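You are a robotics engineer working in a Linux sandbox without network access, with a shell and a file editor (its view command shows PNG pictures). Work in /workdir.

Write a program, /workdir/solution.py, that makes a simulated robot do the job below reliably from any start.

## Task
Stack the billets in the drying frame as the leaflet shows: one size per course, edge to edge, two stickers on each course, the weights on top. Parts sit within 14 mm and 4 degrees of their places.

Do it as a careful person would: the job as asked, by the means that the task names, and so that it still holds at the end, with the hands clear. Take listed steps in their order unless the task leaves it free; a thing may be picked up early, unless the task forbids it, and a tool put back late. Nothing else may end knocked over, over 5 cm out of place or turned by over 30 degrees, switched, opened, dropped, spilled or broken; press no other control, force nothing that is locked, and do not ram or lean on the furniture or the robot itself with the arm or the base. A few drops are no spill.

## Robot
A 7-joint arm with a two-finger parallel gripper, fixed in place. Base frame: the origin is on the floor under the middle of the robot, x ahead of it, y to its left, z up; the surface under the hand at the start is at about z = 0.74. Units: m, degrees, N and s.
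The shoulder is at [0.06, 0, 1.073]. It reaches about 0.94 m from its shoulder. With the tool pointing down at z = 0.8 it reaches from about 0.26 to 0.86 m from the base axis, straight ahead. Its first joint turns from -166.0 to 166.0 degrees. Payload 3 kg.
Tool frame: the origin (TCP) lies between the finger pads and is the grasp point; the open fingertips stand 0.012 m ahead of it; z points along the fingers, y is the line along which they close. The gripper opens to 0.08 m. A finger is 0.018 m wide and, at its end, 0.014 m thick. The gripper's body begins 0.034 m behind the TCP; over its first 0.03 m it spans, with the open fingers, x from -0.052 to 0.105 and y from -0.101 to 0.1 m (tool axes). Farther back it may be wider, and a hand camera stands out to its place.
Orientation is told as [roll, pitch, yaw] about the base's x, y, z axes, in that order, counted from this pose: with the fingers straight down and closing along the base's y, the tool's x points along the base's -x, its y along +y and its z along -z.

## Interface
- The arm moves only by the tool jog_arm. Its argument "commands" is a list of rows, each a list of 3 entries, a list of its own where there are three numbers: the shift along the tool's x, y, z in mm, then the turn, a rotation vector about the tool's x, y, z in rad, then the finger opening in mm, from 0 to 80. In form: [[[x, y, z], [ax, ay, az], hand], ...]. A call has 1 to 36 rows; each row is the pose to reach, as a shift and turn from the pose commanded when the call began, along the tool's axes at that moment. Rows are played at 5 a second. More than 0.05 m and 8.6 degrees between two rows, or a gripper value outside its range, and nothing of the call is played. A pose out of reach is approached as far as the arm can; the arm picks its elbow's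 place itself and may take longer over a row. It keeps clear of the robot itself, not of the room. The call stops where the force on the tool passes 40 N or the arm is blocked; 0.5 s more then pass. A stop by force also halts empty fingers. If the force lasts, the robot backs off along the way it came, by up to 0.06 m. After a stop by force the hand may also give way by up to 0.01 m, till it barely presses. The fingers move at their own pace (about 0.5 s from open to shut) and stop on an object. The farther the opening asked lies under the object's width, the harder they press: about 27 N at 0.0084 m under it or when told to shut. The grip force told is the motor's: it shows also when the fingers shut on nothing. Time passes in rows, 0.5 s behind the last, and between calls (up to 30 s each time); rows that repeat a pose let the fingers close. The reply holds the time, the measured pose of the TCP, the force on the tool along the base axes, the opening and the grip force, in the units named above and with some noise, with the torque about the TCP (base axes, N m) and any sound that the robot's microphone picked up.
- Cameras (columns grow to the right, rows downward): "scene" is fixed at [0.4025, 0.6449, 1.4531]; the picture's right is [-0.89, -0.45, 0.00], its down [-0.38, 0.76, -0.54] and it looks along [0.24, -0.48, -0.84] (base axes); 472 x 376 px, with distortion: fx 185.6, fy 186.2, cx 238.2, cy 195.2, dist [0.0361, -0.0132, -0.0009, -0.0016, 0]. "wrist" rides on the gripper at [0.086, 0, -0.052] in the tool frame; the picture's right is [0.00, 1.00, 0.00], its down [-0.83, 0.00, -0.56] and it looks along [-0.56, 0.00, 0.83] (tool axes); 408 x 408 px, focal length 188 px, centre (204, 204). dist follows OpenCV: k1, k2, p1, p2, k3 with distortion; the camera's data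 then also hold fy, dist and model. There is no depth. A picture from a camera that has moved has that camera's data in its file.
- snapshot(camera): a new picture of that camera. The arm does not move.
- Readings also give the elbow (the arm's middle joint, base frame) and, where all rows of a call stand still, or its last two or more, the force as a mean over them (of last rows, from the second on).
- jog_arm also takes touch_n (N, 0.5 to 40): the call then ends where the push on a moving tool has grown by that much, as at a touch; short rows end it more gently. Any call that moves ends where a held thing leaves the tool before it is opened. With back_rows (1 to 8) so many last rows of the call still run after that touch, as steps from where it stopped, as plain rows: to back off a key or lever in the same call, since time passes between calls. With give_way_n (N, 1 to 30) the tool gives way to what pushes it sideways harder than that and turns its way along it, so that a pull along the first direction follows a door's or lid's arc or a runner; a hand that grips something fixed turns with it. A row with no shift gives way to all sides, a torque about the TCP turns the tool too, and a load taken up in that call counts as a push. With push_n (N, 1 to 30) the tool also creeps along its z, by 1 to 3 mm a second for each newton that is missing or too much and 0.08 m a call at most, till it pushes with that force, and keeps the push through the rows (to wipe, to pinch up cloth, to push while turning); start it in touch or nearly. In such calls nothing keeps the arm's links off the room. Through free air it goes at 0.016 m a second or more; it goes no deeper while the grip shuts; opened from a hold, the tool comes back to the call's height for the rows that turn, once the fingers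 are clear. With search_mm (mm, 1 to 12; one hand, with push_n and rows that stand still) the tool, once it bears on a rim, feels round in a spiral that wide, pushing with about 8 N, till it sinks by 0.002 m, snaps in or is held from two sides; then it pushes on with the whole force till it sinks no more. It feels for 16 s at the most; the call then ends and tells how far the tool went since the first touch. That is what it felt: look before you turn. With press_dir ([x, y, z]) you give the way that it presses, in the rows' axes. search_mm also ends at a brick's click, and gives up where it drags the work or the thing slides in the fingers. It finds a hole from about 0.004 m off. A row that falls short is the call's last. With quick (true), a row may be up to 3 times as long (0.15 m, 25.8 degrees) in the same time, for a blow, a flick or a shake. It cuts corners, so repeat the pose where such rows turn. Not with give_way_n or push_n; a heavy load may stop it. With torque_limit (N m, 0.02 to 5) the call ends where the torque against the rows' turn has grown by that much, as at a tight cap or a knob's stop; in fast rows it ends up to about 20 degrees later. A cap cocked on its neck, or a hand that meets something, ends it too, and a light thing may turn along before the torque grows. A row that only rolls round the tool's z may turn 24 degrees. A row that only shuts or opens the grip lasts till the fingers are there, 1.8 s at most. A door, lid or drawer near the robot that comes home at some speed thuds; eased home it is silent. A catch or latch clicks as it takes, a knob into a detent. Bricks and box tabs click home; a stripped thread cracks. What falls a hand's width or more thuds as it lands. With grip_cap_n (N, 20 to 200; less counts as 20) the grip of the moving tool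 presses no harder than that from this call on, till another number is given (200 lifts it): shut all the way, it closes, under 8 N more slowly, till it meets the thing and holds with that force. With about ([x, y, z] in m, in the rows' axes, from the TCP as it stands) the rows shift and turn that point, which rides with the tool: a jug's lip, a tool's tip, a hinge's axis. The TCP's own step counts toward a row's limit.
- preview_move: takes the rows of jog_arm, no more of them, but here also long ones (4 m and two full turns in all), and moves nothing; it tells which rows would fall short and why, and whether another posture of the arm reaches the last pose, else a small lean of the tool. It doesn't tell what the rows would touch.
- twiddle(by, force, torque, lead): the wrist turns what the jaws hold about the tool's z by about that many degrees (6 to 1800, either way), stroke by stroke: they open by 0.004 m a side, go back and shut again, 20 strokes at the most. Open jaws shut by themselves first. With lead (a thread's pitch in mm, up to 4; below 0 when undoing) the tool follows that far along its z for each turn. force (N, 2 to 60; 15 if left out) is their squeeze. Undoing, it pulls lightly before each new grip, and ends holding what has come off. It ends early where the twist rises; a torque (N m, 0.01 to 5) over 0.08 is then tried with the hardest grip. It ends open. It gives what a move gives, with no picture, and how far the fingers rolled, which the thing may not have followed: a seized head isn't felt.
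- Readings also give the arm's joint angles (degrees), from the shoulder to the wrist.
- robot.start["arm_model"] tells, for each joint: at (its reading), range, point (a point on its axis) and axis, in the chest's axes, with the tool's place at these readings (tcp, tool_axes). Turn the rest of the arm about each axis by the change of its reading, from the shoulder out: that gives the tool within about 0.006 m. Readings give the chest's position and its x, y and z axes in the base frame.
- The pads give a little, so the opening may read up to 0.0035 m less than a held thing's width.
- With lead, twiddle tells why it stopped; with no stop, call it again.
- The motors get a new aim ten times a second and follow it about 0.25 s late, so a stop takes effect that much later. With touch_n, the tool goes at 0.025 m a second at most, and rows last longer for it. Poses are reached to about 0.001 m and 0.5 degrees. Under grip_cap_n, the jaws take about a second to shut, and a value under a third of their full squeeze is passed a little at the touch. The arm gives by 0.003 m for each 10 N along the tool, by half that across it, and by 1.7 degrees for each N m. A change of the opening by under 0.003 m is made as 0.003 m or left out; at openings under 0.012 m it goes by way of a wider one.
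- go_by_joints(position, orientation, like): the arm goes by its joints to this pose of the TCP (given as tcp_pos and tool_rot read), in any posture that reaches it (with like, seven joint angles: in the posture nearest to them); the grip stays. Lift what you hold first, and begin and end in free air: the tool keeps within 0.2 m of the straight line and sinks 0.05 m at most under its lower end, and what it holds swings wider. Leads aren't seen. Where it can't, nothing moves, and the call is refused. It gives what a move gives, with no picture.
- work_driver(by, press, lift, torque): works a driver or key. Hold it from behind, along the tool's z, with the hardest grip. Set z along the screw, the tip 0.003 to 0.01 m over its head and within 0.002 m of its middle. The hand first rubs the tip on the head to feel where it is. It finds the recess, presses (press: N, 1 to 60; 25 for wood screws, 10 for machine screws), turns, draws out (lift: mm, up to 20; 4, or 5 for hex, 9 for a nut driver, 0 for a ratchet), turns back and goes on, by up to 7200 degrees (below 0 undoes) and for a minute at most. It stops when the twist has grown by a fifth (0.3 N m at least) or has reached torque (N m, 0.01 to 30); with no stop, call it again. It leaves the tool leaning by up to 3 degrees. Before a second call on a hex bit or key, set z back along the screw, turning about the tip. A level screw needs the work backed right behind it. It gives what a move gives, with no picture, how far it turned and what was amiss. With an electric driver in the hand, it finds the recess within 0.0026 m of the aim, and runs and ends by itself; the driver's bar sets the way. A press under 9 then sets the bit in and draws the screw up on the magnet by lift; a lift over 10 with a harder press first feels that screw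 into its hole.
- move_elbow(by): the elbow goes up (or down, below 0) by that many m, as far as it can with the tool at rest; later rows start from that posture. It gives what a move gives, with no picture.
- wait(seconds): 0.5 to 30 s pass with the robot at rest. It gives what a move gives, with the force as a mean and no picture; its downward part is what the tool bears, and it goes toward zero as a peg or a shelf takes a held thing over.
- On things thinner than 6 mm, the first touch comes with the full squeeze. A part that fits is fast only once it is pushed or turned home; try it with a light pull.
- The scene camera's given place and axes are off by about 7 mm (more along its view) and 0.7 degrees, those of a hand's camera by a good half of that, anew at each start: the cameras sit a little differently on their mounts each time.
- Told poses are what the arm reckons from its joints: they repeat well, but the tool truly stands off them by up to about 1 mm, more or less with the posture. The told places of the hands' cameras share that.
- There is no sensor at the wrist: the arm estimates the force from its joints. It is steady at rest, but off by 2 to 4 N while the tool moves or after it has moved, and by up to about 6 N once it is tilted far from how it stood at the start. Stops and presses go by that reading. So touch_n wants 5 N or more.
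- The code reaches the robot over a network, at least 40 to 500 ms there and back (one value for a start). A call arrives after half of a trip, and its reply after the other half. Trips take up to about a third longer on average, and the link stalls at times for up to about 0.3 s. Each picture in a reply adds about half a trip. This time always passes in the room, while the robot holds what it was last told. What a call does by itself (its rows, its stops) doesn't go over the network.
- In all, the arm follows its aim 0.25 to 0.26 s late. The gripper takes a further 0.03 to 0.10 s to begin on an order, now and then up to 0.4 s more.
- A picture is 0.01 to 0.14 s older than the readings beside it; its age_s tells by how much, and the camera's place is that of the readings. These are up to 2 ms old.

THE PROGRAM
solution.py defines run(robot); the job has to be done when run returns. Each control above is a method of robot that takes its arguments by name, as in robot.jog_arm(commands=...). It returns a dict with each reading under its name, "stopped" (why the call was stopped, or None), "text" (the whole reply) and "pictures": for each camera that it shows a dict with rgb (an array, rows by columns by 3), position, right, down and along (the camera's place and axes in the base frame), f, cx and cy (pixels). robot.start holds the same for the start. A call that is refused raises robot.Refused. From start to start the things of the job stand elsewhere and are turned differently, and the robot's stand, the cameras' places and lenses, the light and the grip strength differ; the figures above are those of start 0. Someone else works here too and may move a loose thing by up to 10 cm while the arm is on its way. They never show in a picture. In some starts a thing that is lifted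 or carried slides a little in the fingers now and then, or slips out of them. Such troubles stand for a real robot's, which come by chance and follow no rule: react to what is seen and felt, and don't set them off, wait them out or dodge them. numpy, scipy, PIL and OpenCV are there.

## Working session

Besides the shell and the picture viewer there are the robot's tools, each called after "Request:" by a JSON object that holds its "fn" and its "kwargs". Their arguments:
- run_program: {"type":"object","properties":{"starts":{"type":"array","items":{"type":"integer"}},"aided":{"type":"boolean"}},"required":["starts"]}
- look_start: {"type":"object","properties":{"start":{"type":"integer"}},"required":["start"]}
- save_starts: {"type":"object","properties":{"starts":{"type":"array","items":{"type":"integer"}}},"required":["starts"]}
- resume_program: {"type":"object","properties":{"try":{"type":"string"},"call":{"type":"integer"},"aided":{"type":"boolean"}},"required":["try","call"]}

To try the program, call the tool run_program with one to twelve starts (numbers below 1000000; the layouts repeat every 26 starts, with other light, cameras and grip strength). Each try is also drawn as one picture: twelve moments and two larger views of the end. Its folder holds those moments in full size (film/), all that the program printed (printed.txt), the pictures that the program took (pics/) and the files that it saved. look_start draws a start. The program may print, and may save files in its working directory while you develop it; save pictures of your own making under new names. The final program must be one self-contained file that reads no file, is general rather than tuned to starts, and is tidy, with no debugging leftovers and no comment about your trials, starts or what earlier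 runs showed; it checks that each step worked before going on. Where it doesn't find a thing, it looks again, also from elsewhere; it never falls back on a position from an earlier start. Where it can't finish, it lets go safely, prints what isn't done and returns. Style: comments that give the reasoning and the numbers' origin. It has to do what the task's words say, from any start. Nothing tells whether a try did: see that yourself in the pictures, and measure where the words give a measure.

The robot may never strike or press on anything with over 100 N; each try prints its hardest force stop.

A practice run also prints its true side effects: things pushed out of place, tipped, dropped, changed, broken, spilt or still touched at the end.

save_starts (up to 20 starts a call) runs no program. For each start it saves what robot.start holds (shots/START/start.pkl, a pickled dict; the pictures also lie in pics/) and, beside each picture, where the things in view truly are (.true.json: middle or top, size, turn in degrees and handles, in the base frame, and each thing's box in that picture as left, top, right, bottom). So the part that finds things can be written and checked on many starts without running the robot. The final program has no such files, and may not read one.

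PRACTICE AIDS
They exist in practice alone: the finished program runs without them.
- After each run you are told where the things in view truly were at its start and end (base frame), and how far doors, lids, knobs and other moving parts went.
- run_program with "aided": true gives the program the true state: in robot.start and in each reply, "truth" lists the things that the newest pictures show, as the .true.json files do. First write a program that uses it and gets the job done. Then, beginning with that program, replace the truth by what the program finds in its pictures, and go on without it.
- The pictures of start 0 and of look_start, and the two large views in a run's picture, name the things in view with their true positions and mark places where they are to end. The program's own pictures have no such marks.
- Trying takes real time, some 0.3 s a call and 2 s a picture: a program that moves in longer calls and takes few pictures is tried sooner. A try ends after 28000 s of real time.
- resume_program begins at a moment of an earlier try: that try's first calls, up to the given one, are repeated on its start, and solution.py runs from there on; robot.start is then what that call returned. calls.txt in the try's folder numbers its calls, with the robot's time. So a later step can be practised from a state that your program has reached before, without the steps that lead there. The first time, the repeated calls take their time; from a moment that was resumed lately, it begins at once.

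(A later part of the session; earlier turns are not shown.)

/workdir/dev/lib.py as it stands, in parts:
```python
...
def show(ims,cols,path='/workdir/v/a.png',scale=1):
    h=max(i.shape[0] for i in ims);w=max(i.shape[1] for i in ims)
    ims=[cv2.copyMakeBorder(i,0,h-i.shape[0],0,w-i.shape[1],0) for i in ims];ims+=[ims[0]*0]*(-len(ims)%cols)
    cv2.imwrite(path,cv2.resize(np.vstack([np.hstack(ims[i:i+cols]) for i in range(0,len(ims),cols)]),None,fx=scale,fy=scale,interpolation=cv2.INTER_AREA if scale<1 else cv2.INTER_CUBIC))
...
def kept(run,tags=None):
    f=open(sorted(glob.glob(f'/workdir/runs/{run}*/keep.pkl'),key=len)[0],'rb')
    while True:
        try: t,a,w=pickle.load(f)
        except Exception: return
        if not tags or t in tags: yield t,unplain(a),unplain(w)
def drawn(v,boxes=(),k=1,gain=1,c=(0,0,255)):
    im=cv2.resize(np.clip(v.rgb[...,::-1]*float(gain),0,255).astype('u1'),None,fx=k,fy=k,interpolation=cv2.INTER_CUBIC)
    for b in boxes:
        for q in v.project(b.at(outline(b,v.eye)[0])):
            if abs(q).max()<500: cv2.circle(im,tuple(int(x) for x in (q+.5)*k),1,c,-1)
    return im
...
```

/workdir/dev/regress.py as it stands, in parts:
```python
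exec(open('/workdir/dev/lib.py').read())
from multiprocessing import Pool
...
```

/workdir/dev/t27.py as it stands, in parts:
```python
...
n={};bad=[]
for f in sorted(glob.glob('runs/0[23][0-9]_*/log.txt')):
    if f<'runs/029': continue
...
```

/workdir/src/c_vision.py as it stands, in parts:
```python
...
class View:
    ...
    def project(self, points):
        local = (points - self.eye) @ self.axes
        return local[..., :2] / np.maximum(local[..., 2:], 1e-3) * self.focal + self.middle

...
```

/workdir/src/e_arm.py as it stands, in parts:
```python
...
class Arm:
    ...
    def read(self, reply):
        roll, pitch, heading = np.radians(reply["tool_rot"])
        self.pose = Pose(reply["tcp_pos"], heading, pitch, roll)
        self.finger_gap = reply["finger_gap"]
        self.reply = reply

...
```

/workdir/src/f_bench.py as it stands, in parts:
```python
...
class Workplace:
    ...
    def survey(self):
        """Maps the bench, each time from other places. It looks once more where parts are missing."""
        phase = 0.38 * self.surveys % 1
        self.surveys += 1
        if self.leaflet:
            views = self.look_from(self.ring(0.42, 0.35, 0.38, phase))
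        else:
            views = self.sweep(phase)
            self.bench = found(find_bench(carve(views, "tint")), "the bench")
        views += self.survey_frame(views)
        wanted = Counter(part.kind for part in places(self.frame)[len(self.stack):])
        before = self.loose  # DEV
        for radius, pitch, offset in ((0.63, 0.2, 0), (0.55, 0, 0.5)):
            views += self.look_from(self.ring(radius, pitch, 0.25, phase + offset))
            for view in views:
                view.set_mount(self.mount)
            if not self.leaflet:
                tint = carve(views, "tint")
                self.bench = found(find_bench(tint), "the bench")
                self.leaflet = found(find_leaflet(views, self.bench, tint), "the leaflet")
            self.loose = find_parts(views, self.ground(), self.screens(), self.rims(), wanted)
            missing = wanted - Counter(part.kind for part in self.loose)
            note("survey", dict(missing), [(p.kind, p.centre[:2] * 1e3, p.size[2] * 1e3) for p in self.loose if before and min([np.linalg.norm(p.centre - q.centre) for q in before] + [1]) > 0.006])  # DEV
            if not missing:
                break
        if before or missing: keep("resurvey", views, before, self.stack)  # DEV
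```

Request:
{"fn": "run_program", "kwargs": {"starts": [0,1,3,5,8,9,14,20], "aided": true}}

```text
start 0: the program ran to its end; ended at 509 s after 263 calls; force stops 0; side effects: none; picture: runs/037_start0/film.png
truly, at the start (base frame, m): drying frame middle [0.529, 0.06, 0.83], turned -91.0 degrees; short square billet middle [0.404, 0.327, 0.755], turned -94.0 degrees; short square billet middle [0.424, 0.486, 0.755], turned -88.0 degrees; short square billet middle [0.457, -0.205, 0.755], turned -87.0 degrees; short square billet middle [0.439, -0.355, 0.755], turned -90.0 degrees; short square billet middle [0.412, -0.542, 0.755], turned -81.0 degrees; short sticker middle [0.656, 0.343, 0.748], turned 139.0 degrees; short sticker middle [0.63, -0.21, 0.748], turned 1.0 degrees; short narrow billet middle [0.402, 0.405, 0.752], turned -90.0 degrees; short narrow billet middle [0.462, 0.652, 0.752], turned -86.0 degrees; short narrow billet middle [0.436, -0.139, 0.752], turned -88.0 degrees; short narrow billet middle [0.527, -0.416, 0.752], turned -91.0 degrees; short sticker middle [0.691, 0.486, 0.748], turned 93.0 degrees; short sticker middle [0.8, -0.298, 0.748], turned -177.0 degrees; short wide billet middle [0.31, 0.105, 0.749], turned 7.0 degrees; short wide billet middle [0.479, 0.57, 0.749], turned -89.0 degrees
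truly, at the end (base frame, m): drying frame middle [0.529, 0.06, 0.83], turned -91.0 degrees; short square billet middle [0.404, 0.327, 0.755], turned -94.0 degrees; short square billet middle [0.424, 0.486, 0.755], turned -88.0 degrees; short square billet middle [0.457, -0.205, 0.755], turned -87.0 degrees; short square billet middle [0.439, -0.355, 0.755], turned -90.0 degrees; short square billet middle [0.412, -0.542, 0.755], turned -81.0 degrees; short sticker middle [0.658, 0.343, 0.748], turned 139.0 degrees; short sticker middle [0.63, -0.21, 0.748], turned 1.0 degrees; short narrow billet middle [0.402, 0.405, 0.752], turned -90.0 degrees; short narrow billet middle [0.462, 0.652, 0.752], turned -86.0 degrees; short narrow billet middle [0.436, -0.139, 0.752], turned -88.0 degrees; short narrow billet middle [0.527, -0.416, 0.752], turned -91.0 degrees; short sticker middle [0.691, 0.486, 0.748], turned 93.0 degrees; short sticker middle [0.8, -0.298, 0.748], turned -177.0 degrees; short wide billet middle [0.31, 0.105, 0.749], turned 7.0 degrees; short wide billet middle [0.479, 0.57, 0.749], turned -89.0 degrees

start 1: the program ran to its end; ended at 541 s after 307 calls; force stops 0; side effects: none; picture: runs/037_start1/film.png
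truly, at the start (base frame, m): drying frame middle [0.488, 0.046, 0.83], turned -88.0 degrees; short square billet middle [0.415, 0.322, 0.755], turned -89.0 degrees; short square billet middle [0.438, 0.468, 0.755], turned -94.0 degrees; short square billet middle [0.443, -0.198, 0.755], turned -90.0 degrees; short square billet middle [0.44, -0.358, 0.755], turned -88.0 degrees; short square billet middle [0.541, -0.551, 0.755], turned -100.0 degrees; short sticker middle [0.692, 0.521, 0.748], turned -41.0 degrees; short sticker middle [0.62, -0.2, 0.748], turned -4.0 degrees; short narrow billet middle [0.428, 0.396, 0.752], turned -92.0 degrees; short narrow billet middle [0.513, 0.65, 0.752], turned 94.0 degrees; short narrow billet middle [0.443, -0.139, 0.752], turned -89.0 degrees; short narrow billet middle [0.414, -0.421, 0.752], turned -89.0 degrees; short sticker middle [0.659, 0.302, 0.748], turned -177.0 degrees; short sticker middle [0.707, -0.122, 0.748], turned 6.0 degrees; short wide billet middle [0.414, 0.238, 0.749], turned -87.0 degrees; short wide billet middle [0.426, 0.554, 0.749], turned -89.0 degrees
truly, at the end (base frame, m): drying frame middle [0.488, 0.046, 0.83], turned -88.0 degrees; short square billet middle [0.415, 0.322, 0.755], turned -89.0 degrees; short square billet middle [0.438, 0.468, 0.755], turned -94.0 degrees; short square billet middle [0.443, -0.198, 0.755], turned -90.0 degrees; short square billet middle [0.44, -0.358, 0.755], turned -88.0 degrees; short square billet middle [0.541, -0.551, 0.755], turned -100.0 degrees; short sticker middle [0.692, 0.521, 0.748], turned -41.0 degrees; short sticker middle [0.62, -0.2, 0.748], turned -4.0 degrees; short narrow billet middle [0.428, 0.396, 0.752], turned -92.0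 degrees; short narrow billet middle [0.513, 0.65, 0.752], turned 94.0 degrees; short narrow billet middle [0.443, -0.139, 0.752], turned -89.0 degrees; short narrow billet middle [0.414, -0.421, 0.752], turned -89.0 degrees; short sticker middle [0.659, 0.302, 0.748], turned -177.0 degrees; short sticker middle [0.719, -0.171, 0.748], turned 0.0 degrees; short wide billet middle [0.414, 0.238, 0.749], turned -87.0 degrees; short wide billet middle [0.426, 0.554, 0.749], turned -89.0 degrees

start 3: the program crashed; ended at 374 s after 222 calls; force stops 0; side effects: none; picture: runs/037_start3/film.png
truly, at the start (base frame, m): drying frame middle [0.479, 0.009, 0.83], turned 175.0 degrees; short square billet middle [0.4, 0.288, 0.755], turned -88.0 degrees; short square billet middle [0.427, 0.436, 0.755], turned -91.0 degrees; short square billet middle [0.46, -0.238, 0.755], turned -96.0 degrees; short square billet middle [0.424, -0.401, 0.755], turned -87.0 degrees; short square billet middle [0.452, -0.573, 0.755], turned 99.0 degrees; short sticker middle [0.632, 0.315, 0.748], turned -6.0 degrees; short sticker middle [0.64, -0.259, 0.748], turned 3.0 degrees; short narrow billet middle [0.414, 0.362, 0.752], turned -87.0 degrees; short narrow billet middle [0.461, 0.612, 0.752], turned 79.0 degrees; short narrow billet middle [0.443, -0.162, 0.752], turned -92.0 degrees; short narrow billet middle [0.447, -0.477, 0.752], turned -85.0 degrees; short sticker middle [0.688, 0.331, 0.748], turned -1.0 degrees; short sticker middle [0.84, -0.306, 0.748], turned -93.0 degrees; short wide billet middle [0.431, 0.191, 0.749], turned -95.0 degrees; short wide billet middle [0.44, 0.513, 0.749], turned -90.0 degrees
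truly, at the end (base frame, m): drying frame middle [0.479, 0.009, 0.83], turned 175.0 degrees; short square billet middle [0.4, 0.288, 0.755], turned -88.0 degrees; short square billet middle [0.427, 0.436, 0.755], turned -91.0 degrees; short square billet middle [0.46, -0.238, 0.755], turned -96.0 degrees; short square billet middle [0.424, -0.401, 0.755], turned -87.0 degrees; short square billet middle [0.452, -0.573, 0.755], turned 99.0 degrees; short sticker middle [0.632, 0.315, 0.748], turned -6.0 degrees; short sticker middle [0.64, -0.259, 0.748], turned 3.0 degrees; short narrow billet middle [0.414, 0.362, 0.752], turned -87.0 degrees; short narrow billet middle [0.461, 0.612, 0.752], turned 79.0 degrees; short narrow billet middle [0.443, -0.162, 0.752], turned -92.0 degrees; short narrow billet middle [0.447, -0.477, 0.752], turned -85.0 degrees; short sticker middle [0.688, 0.331, 0.748], turned -1.0 degrees; short wide billet middle [0.431, 0.191, 0.749], turned -95.0 degrees; short wide billet middle [0.44, 0.513, 0.749], turned -90.0 degrees; short wide billet middle [0.412, -0.322, 0.749], turned -90.0 degrees
Traceback (most recent call last):
  File "solution.py", line 1729, in run
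    m=P.put_aside(ws[0]);{"drag":w.drag,"carry":w.carry}[m.action](m)
                                                         ^^^^^^^^
AttributeError: 'NoneType' object has no attribute 'action'

start 5: the program ran to its end; ended at 368 s after 211 calls; force stops 0; side effects: none; picture: runs/037_start5/film.png
truly, at the start (base frame, m): drying frame middle [0.422, -0.238, 0.83], turned -133.0 degrees; short square billet middle [0.578, -0.037, 0.755], turned -135.0 degrees; short square billet middle [0.656, 0.093, 0.755], turned -136.0 degrees; short square billet middle [0.216, -0.404, 0.755], turned -126.0 degrees; short square billet middle [0.107, -0.528, 0.755], turned -138.0 degrees; short square billet middle [-0.02, -0.708, 0.755], turned -138.0 degrees; short sticker middle [0.728, -0.172, 0.748], turned -48.0 degrees; short sticker middle [0.314, -0.58, 0.748], turned -40.0 degrees; short narrow billet middle [0.615, 0.016, 0.752], turned -138.0 degrees; short narrow billet middle [0.776, 0.219, 0.752], turned 42.0 degrees; short narrow billet middle [0.268, -0.338, 0.752], turned -138.0 degrees; short narrow billet middle [0.034, -0.609, 0.752], turned -120.0 degrees; short sticker middle [0.924, -0.15, 0.748], turned 64.0 degrees; short sticker middle [0.383, -0.591, 0.748], turned -49.0 degrees; short wide billet middle [0.527, -0.097, 0.749], turned -135.0 degrees; short wide billet middle [0.744, 0.121, 0.749], turned -141.0 degrees
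truly, at the end (base frame, m): drying frame middle [0.422, -0.238, 0.83], turned -133.0 degrees; short square billet middle [0.578, -0.037, 0.755], turned -135.0 degrees; short square billet middle [0.656, 0.093, 0.755], turned -136.0 degrees; short square billet middle [0.199, -0.42, 0.755], turned -138.0 degrees; short square billet middle [0.107, -0.528, 0.755], turned -138.0 degrees; short square billet middle [-0.02, -0.708, 0.755], turned -138.0 degrees; short sticker middle [0.728, -0.172, 0.748], turned -48.0 degrees; short sticker middle [0.314, -0.58, 0.748], turned -40.0 degrees; short narrow billet middle [0.615, 0.016, 0.752], turned -138.0 degrees; short narrow billet middle [0.776, 0.219, 0.752], turned 42.0 degrees; short narrow billet middle [0.238, -0.363, 0.752], turned -137.0 degrees; short narrow billet middle [0.034, -0.609, 0.752], turned -120.0 degrees; short sticker middle [0.924, -0.15, 0.748], turned 64.0 degrees; short sticker middle [0.383, -0.591, 0.748], turned -49.0 degrees; short wide billet middle [0.527, -0.097, 0.749], turned -135.0 degrees; short wide billet middle [0.744, 0.121, 0.749], turned -141.0 degrees

start 8: the program ran to its end; ended at 376 s after 224 calls; force stops 0; side effects: none; picture: runs/037_start8/film.png
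truly, at the start (base frame, m): drying frame middle [0.49, -0.038, 0.83], turned -89.0 degrees; short square billet middle [0.433, 0.232, 0.755], turned -88.0 degrees; short square billet middle [0.554, 0.397, 0.755], turned 89.0 degrees; short square billet middle [0.447, -0.302, 0.755], turned -89.0 degrees; short square billet middle [0.451, -0.442, 0.755], turned -91.0 degrees; short square billet middle [0.413, -0.605, 0.755], turned -88.0 degrees; short sticker middle [0.617, 0.253, 0.748], turned -9.0 degrees; short sticker middle [0.638, -0.309, 0.748], turned -1.0 degrees; short narrow billet middle [0.413, 0.299, 0.752], turned -90.0 degrees; short narrow billet middle [0.433, 0.592, 0.752], turned -90.0 degrees; short narrow billet middle [0.412, -0.231, 0.752], turned -86.0 degrees; short narrow billet middle [0.431, -0.532, 0.752], turned -94.0 degrees; short sticker middle [0.692, 0.204, 0.748], turned -7.0 degrees; short sticker middle [0.687, -0.274, 0.748], turned 3.0 degrees; short wide billet middle [0.406, 0.153, 0.749], turned 91.0 degrees; short wide billet middle [0.42, 0.487, 0.749], turned 102.0 degrees
truly, at the end (base frame, m): drying frame middle [0.49, -0.038, 0.83], turned -89.0 degrees; short square billet middle [0.433, 0.232, 0.755], turned -88.0 degrees; short square billet middle [0.554, 0.397, 0.755], turned 89.0 degrees; short square billet middle [0.447, -0.302, 0.755], turned -89.0 degrees; short square billet middle [0.451, -0.442, 0.755], turned -91.0 degrees; short square billet middle [0.413, -0.605, 0.755], turned -88.0 degrees; short sticker middle [0.617, 0.253, 0.748], turned -9.0 degrees; short sticker middle [0.638, -0.309, 0.748], turned -1.0 degrees; short narrow billet middle [0.413, 0.299, 0.752], turned -90.0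 degrees; short narrow billet middle [0.433, 0.592, 0.752], turned -90.0 degrees; short narrow billet middle [0.412, -0.231, 0.752], turned -86.0 degrees; short narrow billet middle [0.431, -0.532, 0.752], turned -94.0 degrees; short sticker middle [0.692, 0.204, 0.748], turned -7.0 degrees; short sticker middle [0.687, -0.274, 0.748], turned 3.0 degrees; short wide billet middle [0.406, 0.153, 0.749], turned 91.0 degrees; short wide billet middle [0.42, 0.487, 0.749], turned 102.0 degrees

start 9: the program ran to its end; ended at 330 s after 203 calls; force stops 0; side effects: none; picture: runs/037_start9/film.png
truly, at the start (base frame, m): drying frame middle [0.461, -0.246, 0.83], turned -140.0 degrees; short square billet middle [0.602, 0.023, 0.755], turned -134.0 degrees; short square billet middle [0.758, 0.05, 0.755], turned -139.0 degrees; short square billet middle [0.276, -0.428, 0.755], turned -137.0 degrees; short square billet middle [0.13, -0.499, 0.755], turned -133.0 degrees; short square billet middle [-0.01, -0.603, 0.755], turned -126.0 degrees; short sticker middle [0.749, -0.15, 0.748], turned -43.0 degrees; short sticker middle [0.283, -0.755, 0.748], turned -11.0 degrees; short narrow billet middle [0.637, 0.075, 0.752], turned -135.0 degrees; short narrow billet middle [0.817, 0.239, 0.752], turned 45.0 degrees; short narrow billet middle [0.308, -0.343, 0.752], turned -135.0 degrees; short narrow billet middle [0.077, -0.54, 0.752], turned -135.0 degrees; short sticker middle [0.781, -0.185, 0.748], turned -44.0 degrees; short sticker middle [0.403, -0.569, 0.748], turned -52.0 degrees; short wide billet middle [0.572, -0.073, 0.749], turned -141.0 degrees; short wide billet middle [0.859, 0.095, 0.749], turned 45.0 degrees
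truly, at the end (base frame, m): drying frame middle [0.461, -0.246, 0.83], turned -140.0 degrees; short square billet middle [0.602, 0.023, 0.755], turned -134.0 degrees; short square billet middle [0.758, 0.05, 0.755], turned -139.0 degrees; short square billet middle [0.276, -0.428, 0.755], turned -137.0 degrees; short square billet middle [0.13, -0.499, 0.755], turned -133.0 degrees; short square billet middle [-0.01, -0.603, 0.755], turned -126.0 degrees; short sticker middle [0.749, -0.15, 0.748], turned -43.0 degrees; short sticker middle [0.283, -0.755, 0.748], turned -11.0 degrees; short narrow billet middle [0.637, 0.075, 0.752], turned -135.0 degrees; short narrow billet middle [0.817, 0.239, 0.752], turned 45.0 degrees; short narrow billet middle [0.308, -0.343, 0.752], turned -135.0 degrees; short narrow billet middle [0.077, -0.54, 0.752], turned -135.0 degrees; short sticker middle [0.781, -0.185, 0.748], turned -44.0 degrees; short sticker middle [0.403, -0.569, 0.748], turned -52.0 degrees; short wide billet middle [0.572, -0.073, 0.749], turned -141.0 degrees; short wide billet middle [0.859, 0.095, 0.749], turned 45.0 degrees

start 14: the program ran to its end; ended at 412 s after 257 calls; force stops 0; side effects: none; picture: runs/037_start14/film.png
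truly, at the start (base frame, m): drying frame middle [0.583, -0.001, 0.83], turned -86.0 degrees; short square billet middle [0.532, 0.293, 0.755], turned -89.0 degrees; short square billet middle [0.511, 0.425, 0.755], turned -90.0 degrees; short square billet middle [0.517, -0.255, 0.755], turned -91.0 degrees; short square billet middle [0.525, -0.407, 0.755], turned -89.0 degrees; short square billet middle [0.542, -0.555, 0.755], turned -90.0 degrees; short sticker middle [0.737, 0.306, 0.748], turned -3.0 degrees; short sticker middle [0.74, -0.265, 0.748], turned 2.0 degrees; short narrow billet middle [0.509, 0.359, 0.752], turned -87.0 degrees; short narrow billet middle [0.568, 0.613, 0.752], turned -89.0 degrees; short narrow billet middle [0.515, -0.175, 0.752], turned -88.0 degrees; short narrow billet middle [0.545, -0.487, 0.752], turned -93.0 degrees; short sticker middle [0.792, 0.331, 0.748], turned 3.0 degrees; short sticker middle [0.791, -0.274, 0.748], turned -1.0 degrees; short wide billet middle [0.511, 0.209, 0.749], turned -92.0 degrees; short wide billet middle [0.591, 0.535, 0.749], turned -90.0 degrees
truly, at the end (base frame, m): drying frame middle [0.583, -0.001, 0.83], turned -86.0 degrees; short square billet middle [0.532, 0.293, 0.755], turned -89.0 degrees; short square billet middle [0.511, 0.425, 0.755], turned -90.0 degrees; short square billet middle [0.517, -0.255, 0.755], turned -91.0 degrees; short square billet middle [0.525, -0.407, 0.755], turned -89.0 degrees; short square billet middle [0.542, -0.555, 0.755], turned -90.0 degrees; short sticker middle [0.737, 0.306, 0.748], turned -3.0 degrees; short sticker middle [0.758, -0.265, 0.748], turned 4.0 degrees; short narrow billet middle [0.509, 0.359, 0.752], turned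 -87.0 degrees; short narrow billet middle [0.568, 0.613, 0.752], turned -89.0 degrees; short narrow billet middle [0.515, -0.175, 0.752], turned -88.0 degrees; short narrow billet middle [0.545, -0.487, 0.752], turned -93.0 degrees; short sticker middle [0.792, 0.331, 0.748], turned 3.0 degrees; short sticker middle [0.794, -0.274, 0.748], turned 1.0 degrees; short wide billet middle [0.511, 0.209, 0.749], turned -92.0 degrees; short wide billet middle [0.591, 0.535, 0.749], turned -90.0 degrees

start 20: the program ran to its end; ended at 538 s after 308 calls; force stops 1, the hardest at 40 N; side effects: none; picture: runs/037_start20/film.png
truly, at the start (base frame, m): drying frame middle [0.477, 0.027, 0.83], turned -90.0 degrees; short square billet middle [0.448, 0.273, 0.755], turned -87.0 degrees; short square billet middle [0.413, 0.43, 0.755], turned -92.0 degrees; short square billet middle [0.443, -0.248, 0.755], turned -90.0 degrees; short square billet middle [0.461, -0.406, 0.755], turned -90.0 degrees; short square billet middle [0.411, -0.542, 0.755], turned 91.0 degrees; short sticker middle [0.646, 0.273, 0.748], turned -4.0 degrees; short sticker middle [0.621, -0.256, 0.748], turned 3.0 degrees; short narrow billet middle [0.429, 0.35, 0.752], turned 85.0 degrees; short narrow billet middle [0.459, 0.586, 0.752], turned -85.0 degrees; short narrow billet middle [0.446, -0.17, 0.752], turned 93.0 degrees; short narrow billet middle [0.399, -0.469, 0.752], turned -88.0 degrees; short sticker middle [0.708, 0.465, 0.748], turned -123.0 degrees; short sticker middle [0.687, -0.389, 0.748], turned -5.0 degrees; short wide billet middle [0.441, 0.204, 0.749], turned -90.0 degrees; short wide billet middle [0.426, 0.504, 0.749], turned -90.0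 degrees
truly, at the end (base frame, m): drying frame middle [0.477, 0.027, 0.83], turned -90.0 degrees; short square billet middle [0.448, 0.273, 0.755], turned -87.0 degrees; short square billet middle [0.413, 0.43, 0.755], turned -92.0 degrees; short square billet middle [0.443, -0.251, 0.755], turned -91.0 degrees; short square billet middle [0.461, -0.406, 0.755], turned -90.0 degrees; short square billet middle [0.411, -0.542, 0.755], turned 91.0 degrees; short sticker middle [0.646, 0.273, 0.748], turned -4.0 degrees; short sticker middle [0.621, -0.256, 0.748], turned 3.0 degrees; short narrow billet middle [0.429, 0.35, 0.752], turned 85.0 degrees; short narrow billet middle [0.459, 0.586, 0.752], turned -85.0 degrees; short narrow billet middle [0.445, -0.195, 0.752], turned 84.0 degrees; short narrow billet middle [0.399, -0.469, 0.752], turned -88.0 degrees; short sticker middle [0.708, 0.465, 0.748], turned -123.0 degrees; short sticker middle [0.687, -0.389, 0.748], turned -5.0 degrees; short wide billet middle [0.441, 0.204, 0.749], turned -90.0 degrees; short wide billet middle [0.426, 0.504, 0.749], turned -90.0 degrees
```

```bash
cd /workdir && cat > dev/t31.py <<'E'
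exec(open('/workdir/dev/lib.py').read())
import os,re
ims=[]
for d in sorted(glob.glob('runs/037_*')):
    r=os.path.basename(d);L=open(d+'/log.txt').read()
    drops=[np.array(m,float)/1e3 for m in re.findall(r'dropped \((\S+) (\S+) (\S+)\)',L)]
    print(r,[l[:70] for l in L.split('\n') if l.startswith(('survey','TROUBLE','dropped'))][1:])
    K=list(kept(r,['resurvey']))
    for q,(t,(V,b,s),w) in zip(drops,K):
        v=min(V,key=lambda v:np.linalg.norm(v.project(q*(1,1,0)+(0,0,.76))-(204,140)));im=drawn(v,[p for p in w[3] if p.kind=='weight'],1,1.2)[:330]
        cv2.putText(im,r[9:],(3,20),0,.7,(255,255,255),2);ims.append(im)
show(ims,5,scale=.85)
E
OMP_NUM_THREADS=1 python dev/t31.py
```

```text
037_start0 ['TROUBLE the part slipped out of the fingers frame 0.91', 'survey {} ((weight (703.1 55.0) 14.0)) see (0.29 -0.75) -0.08 1.0 see ', 'TROUBLE the part slipped out of the fingers frame 0.90', 'survey {} ((weight (746.4 -285.2) 14.0)) see (0.51 -0.82) 0.00 0.89 se', 'dropped (360.1 313.6 990.0) frame 0.89', "survey {'weight': 1} ()", "survey {'weight': 1} ()"]
037_start1 ['dropped (499.4 -16.0 990.0) frame 0.85', "survey {'weight': 1} ()", "survey {'weight': 1} () see (0.66 0.49) 0.23 1.0 see (0.30 0.25) -0.14", 'dropped (673.0 -70.4 990.0) frame 0.85', "survey {'weight': 1} ((weight (703.1 -1.9) 14.0))", "survey {'weight': 1} ((weight (703.1 -1.7) 14.0)) see (0.30 -0.17) 0.0", 'dropped (579.0 219.0 990.0) frame 0.81', "survey {'weight': 2} ()", "survey {'weight': 2} ()"]
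037_start14 ['dropped (618.1 -28.9 990.0) frame 0.86', "survey {'weight': 1} ()", "survey {'weight': 1} () see (0.72 -0.67) -0.29 0.89 see (-0.43 0.72) 0", 'dropped (549.9 87.5 990.0) frame 0.87', "survey {'weight': 1} ((weight (802.0 87.8) 14.0))", "survey {'weight': 1} ((weight (802.0 87.8) 14.0)) see (-0.56 0.62) 0.0", 'dropped (506.1 -282.0 990.0) frame 0.84', "survey {'weight': 1} ((weight (685.5 -176.8) 14.0) (sticker (758.2 -26", "survey {'weight': 1} ((weight (685.9 -176.0) 14.0) (sticker (758.2 -26"]
037_start20 ['TROUBLE the fingers did not close on the weight frame 0.90', 'survey {} ((weight (643.0 -73.4) 14.0)) see (-0.11 -0.57) -0.09 1.0 se', 'dropped (478.7 79.9 990.0) frame 0.84', "survey {'weight': 1} ()", "survey {'weight': 1} () see (0.23 -0.36) 0.00 1.0 see (-2.1 -0.03) -0.", 'dropped (586.8 -167.7 990.0) frame 0.85', "survey {'weight': 1} ((narrow billet (444.2 -194.8) 24.0) (weight (636", "survey {'weight': 1} ((narrow billet (444.1 -194.8) 24.0) (weight (637"]
037_start3 ['dropped (360.0 364.6 990.0) frame 0.93', "survey {'weight': 1} ()", "survey {'weight': 1} () see (-0.24 -0.43) 0.09 1.0 see (-0.30 0.04) -0", 'dropped (544.9 -135.1 990.0) frame 0.90', "survey {'weight': 1} ((weight (672.4 33.5) 14.0))", "survey {'weight': 1} ((weight (672.3 34.2) 14.0))"]
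037_start5 ['dropped (460.0 -67.2 990.0) frame 0.87', "survey {'weight': 1} ()", "survey {'weight': 1} () see (0.21 0.79) 0.03 1.0 see (-0.21 -1.2) -0.0", 'dropped (389.1 -283.6 990.0) frame 0.81', "survey {'weight': 2} ((narrow billet (237.5 -362.2) 24.0) (square bill", "survey {'weight': 2} ((narrow billet (237.5 -362.3) 24.0) (square bill"]
037_start8 ['dropped (426.7 329.9 990.0) frame 0.94', "survey {'weight': 1} ()", "survey {'weight': 1} () see (0.25 -0.35) -0.07 1.0 see (0.02 0.48) 0.0", 'dropped (438.0 215.4 990.0) frame 0.94', "survey {'weight': 2} ()", "survey {'weight': 2} ()"]
037_start9 ['dropped (17.5 -455.6 990.0) frame 0.91', "survey {'weight': 1} ()", "survey {'weight': 1} () see (0.50 -0.40) -0.06 1.0 see (0.02 0.54) 0.0", 'dropped (449.5 -237.5 990.0) frame 0.85', "survey {'weight': 2} ()", "survey {'weight': 2} ()"]
```

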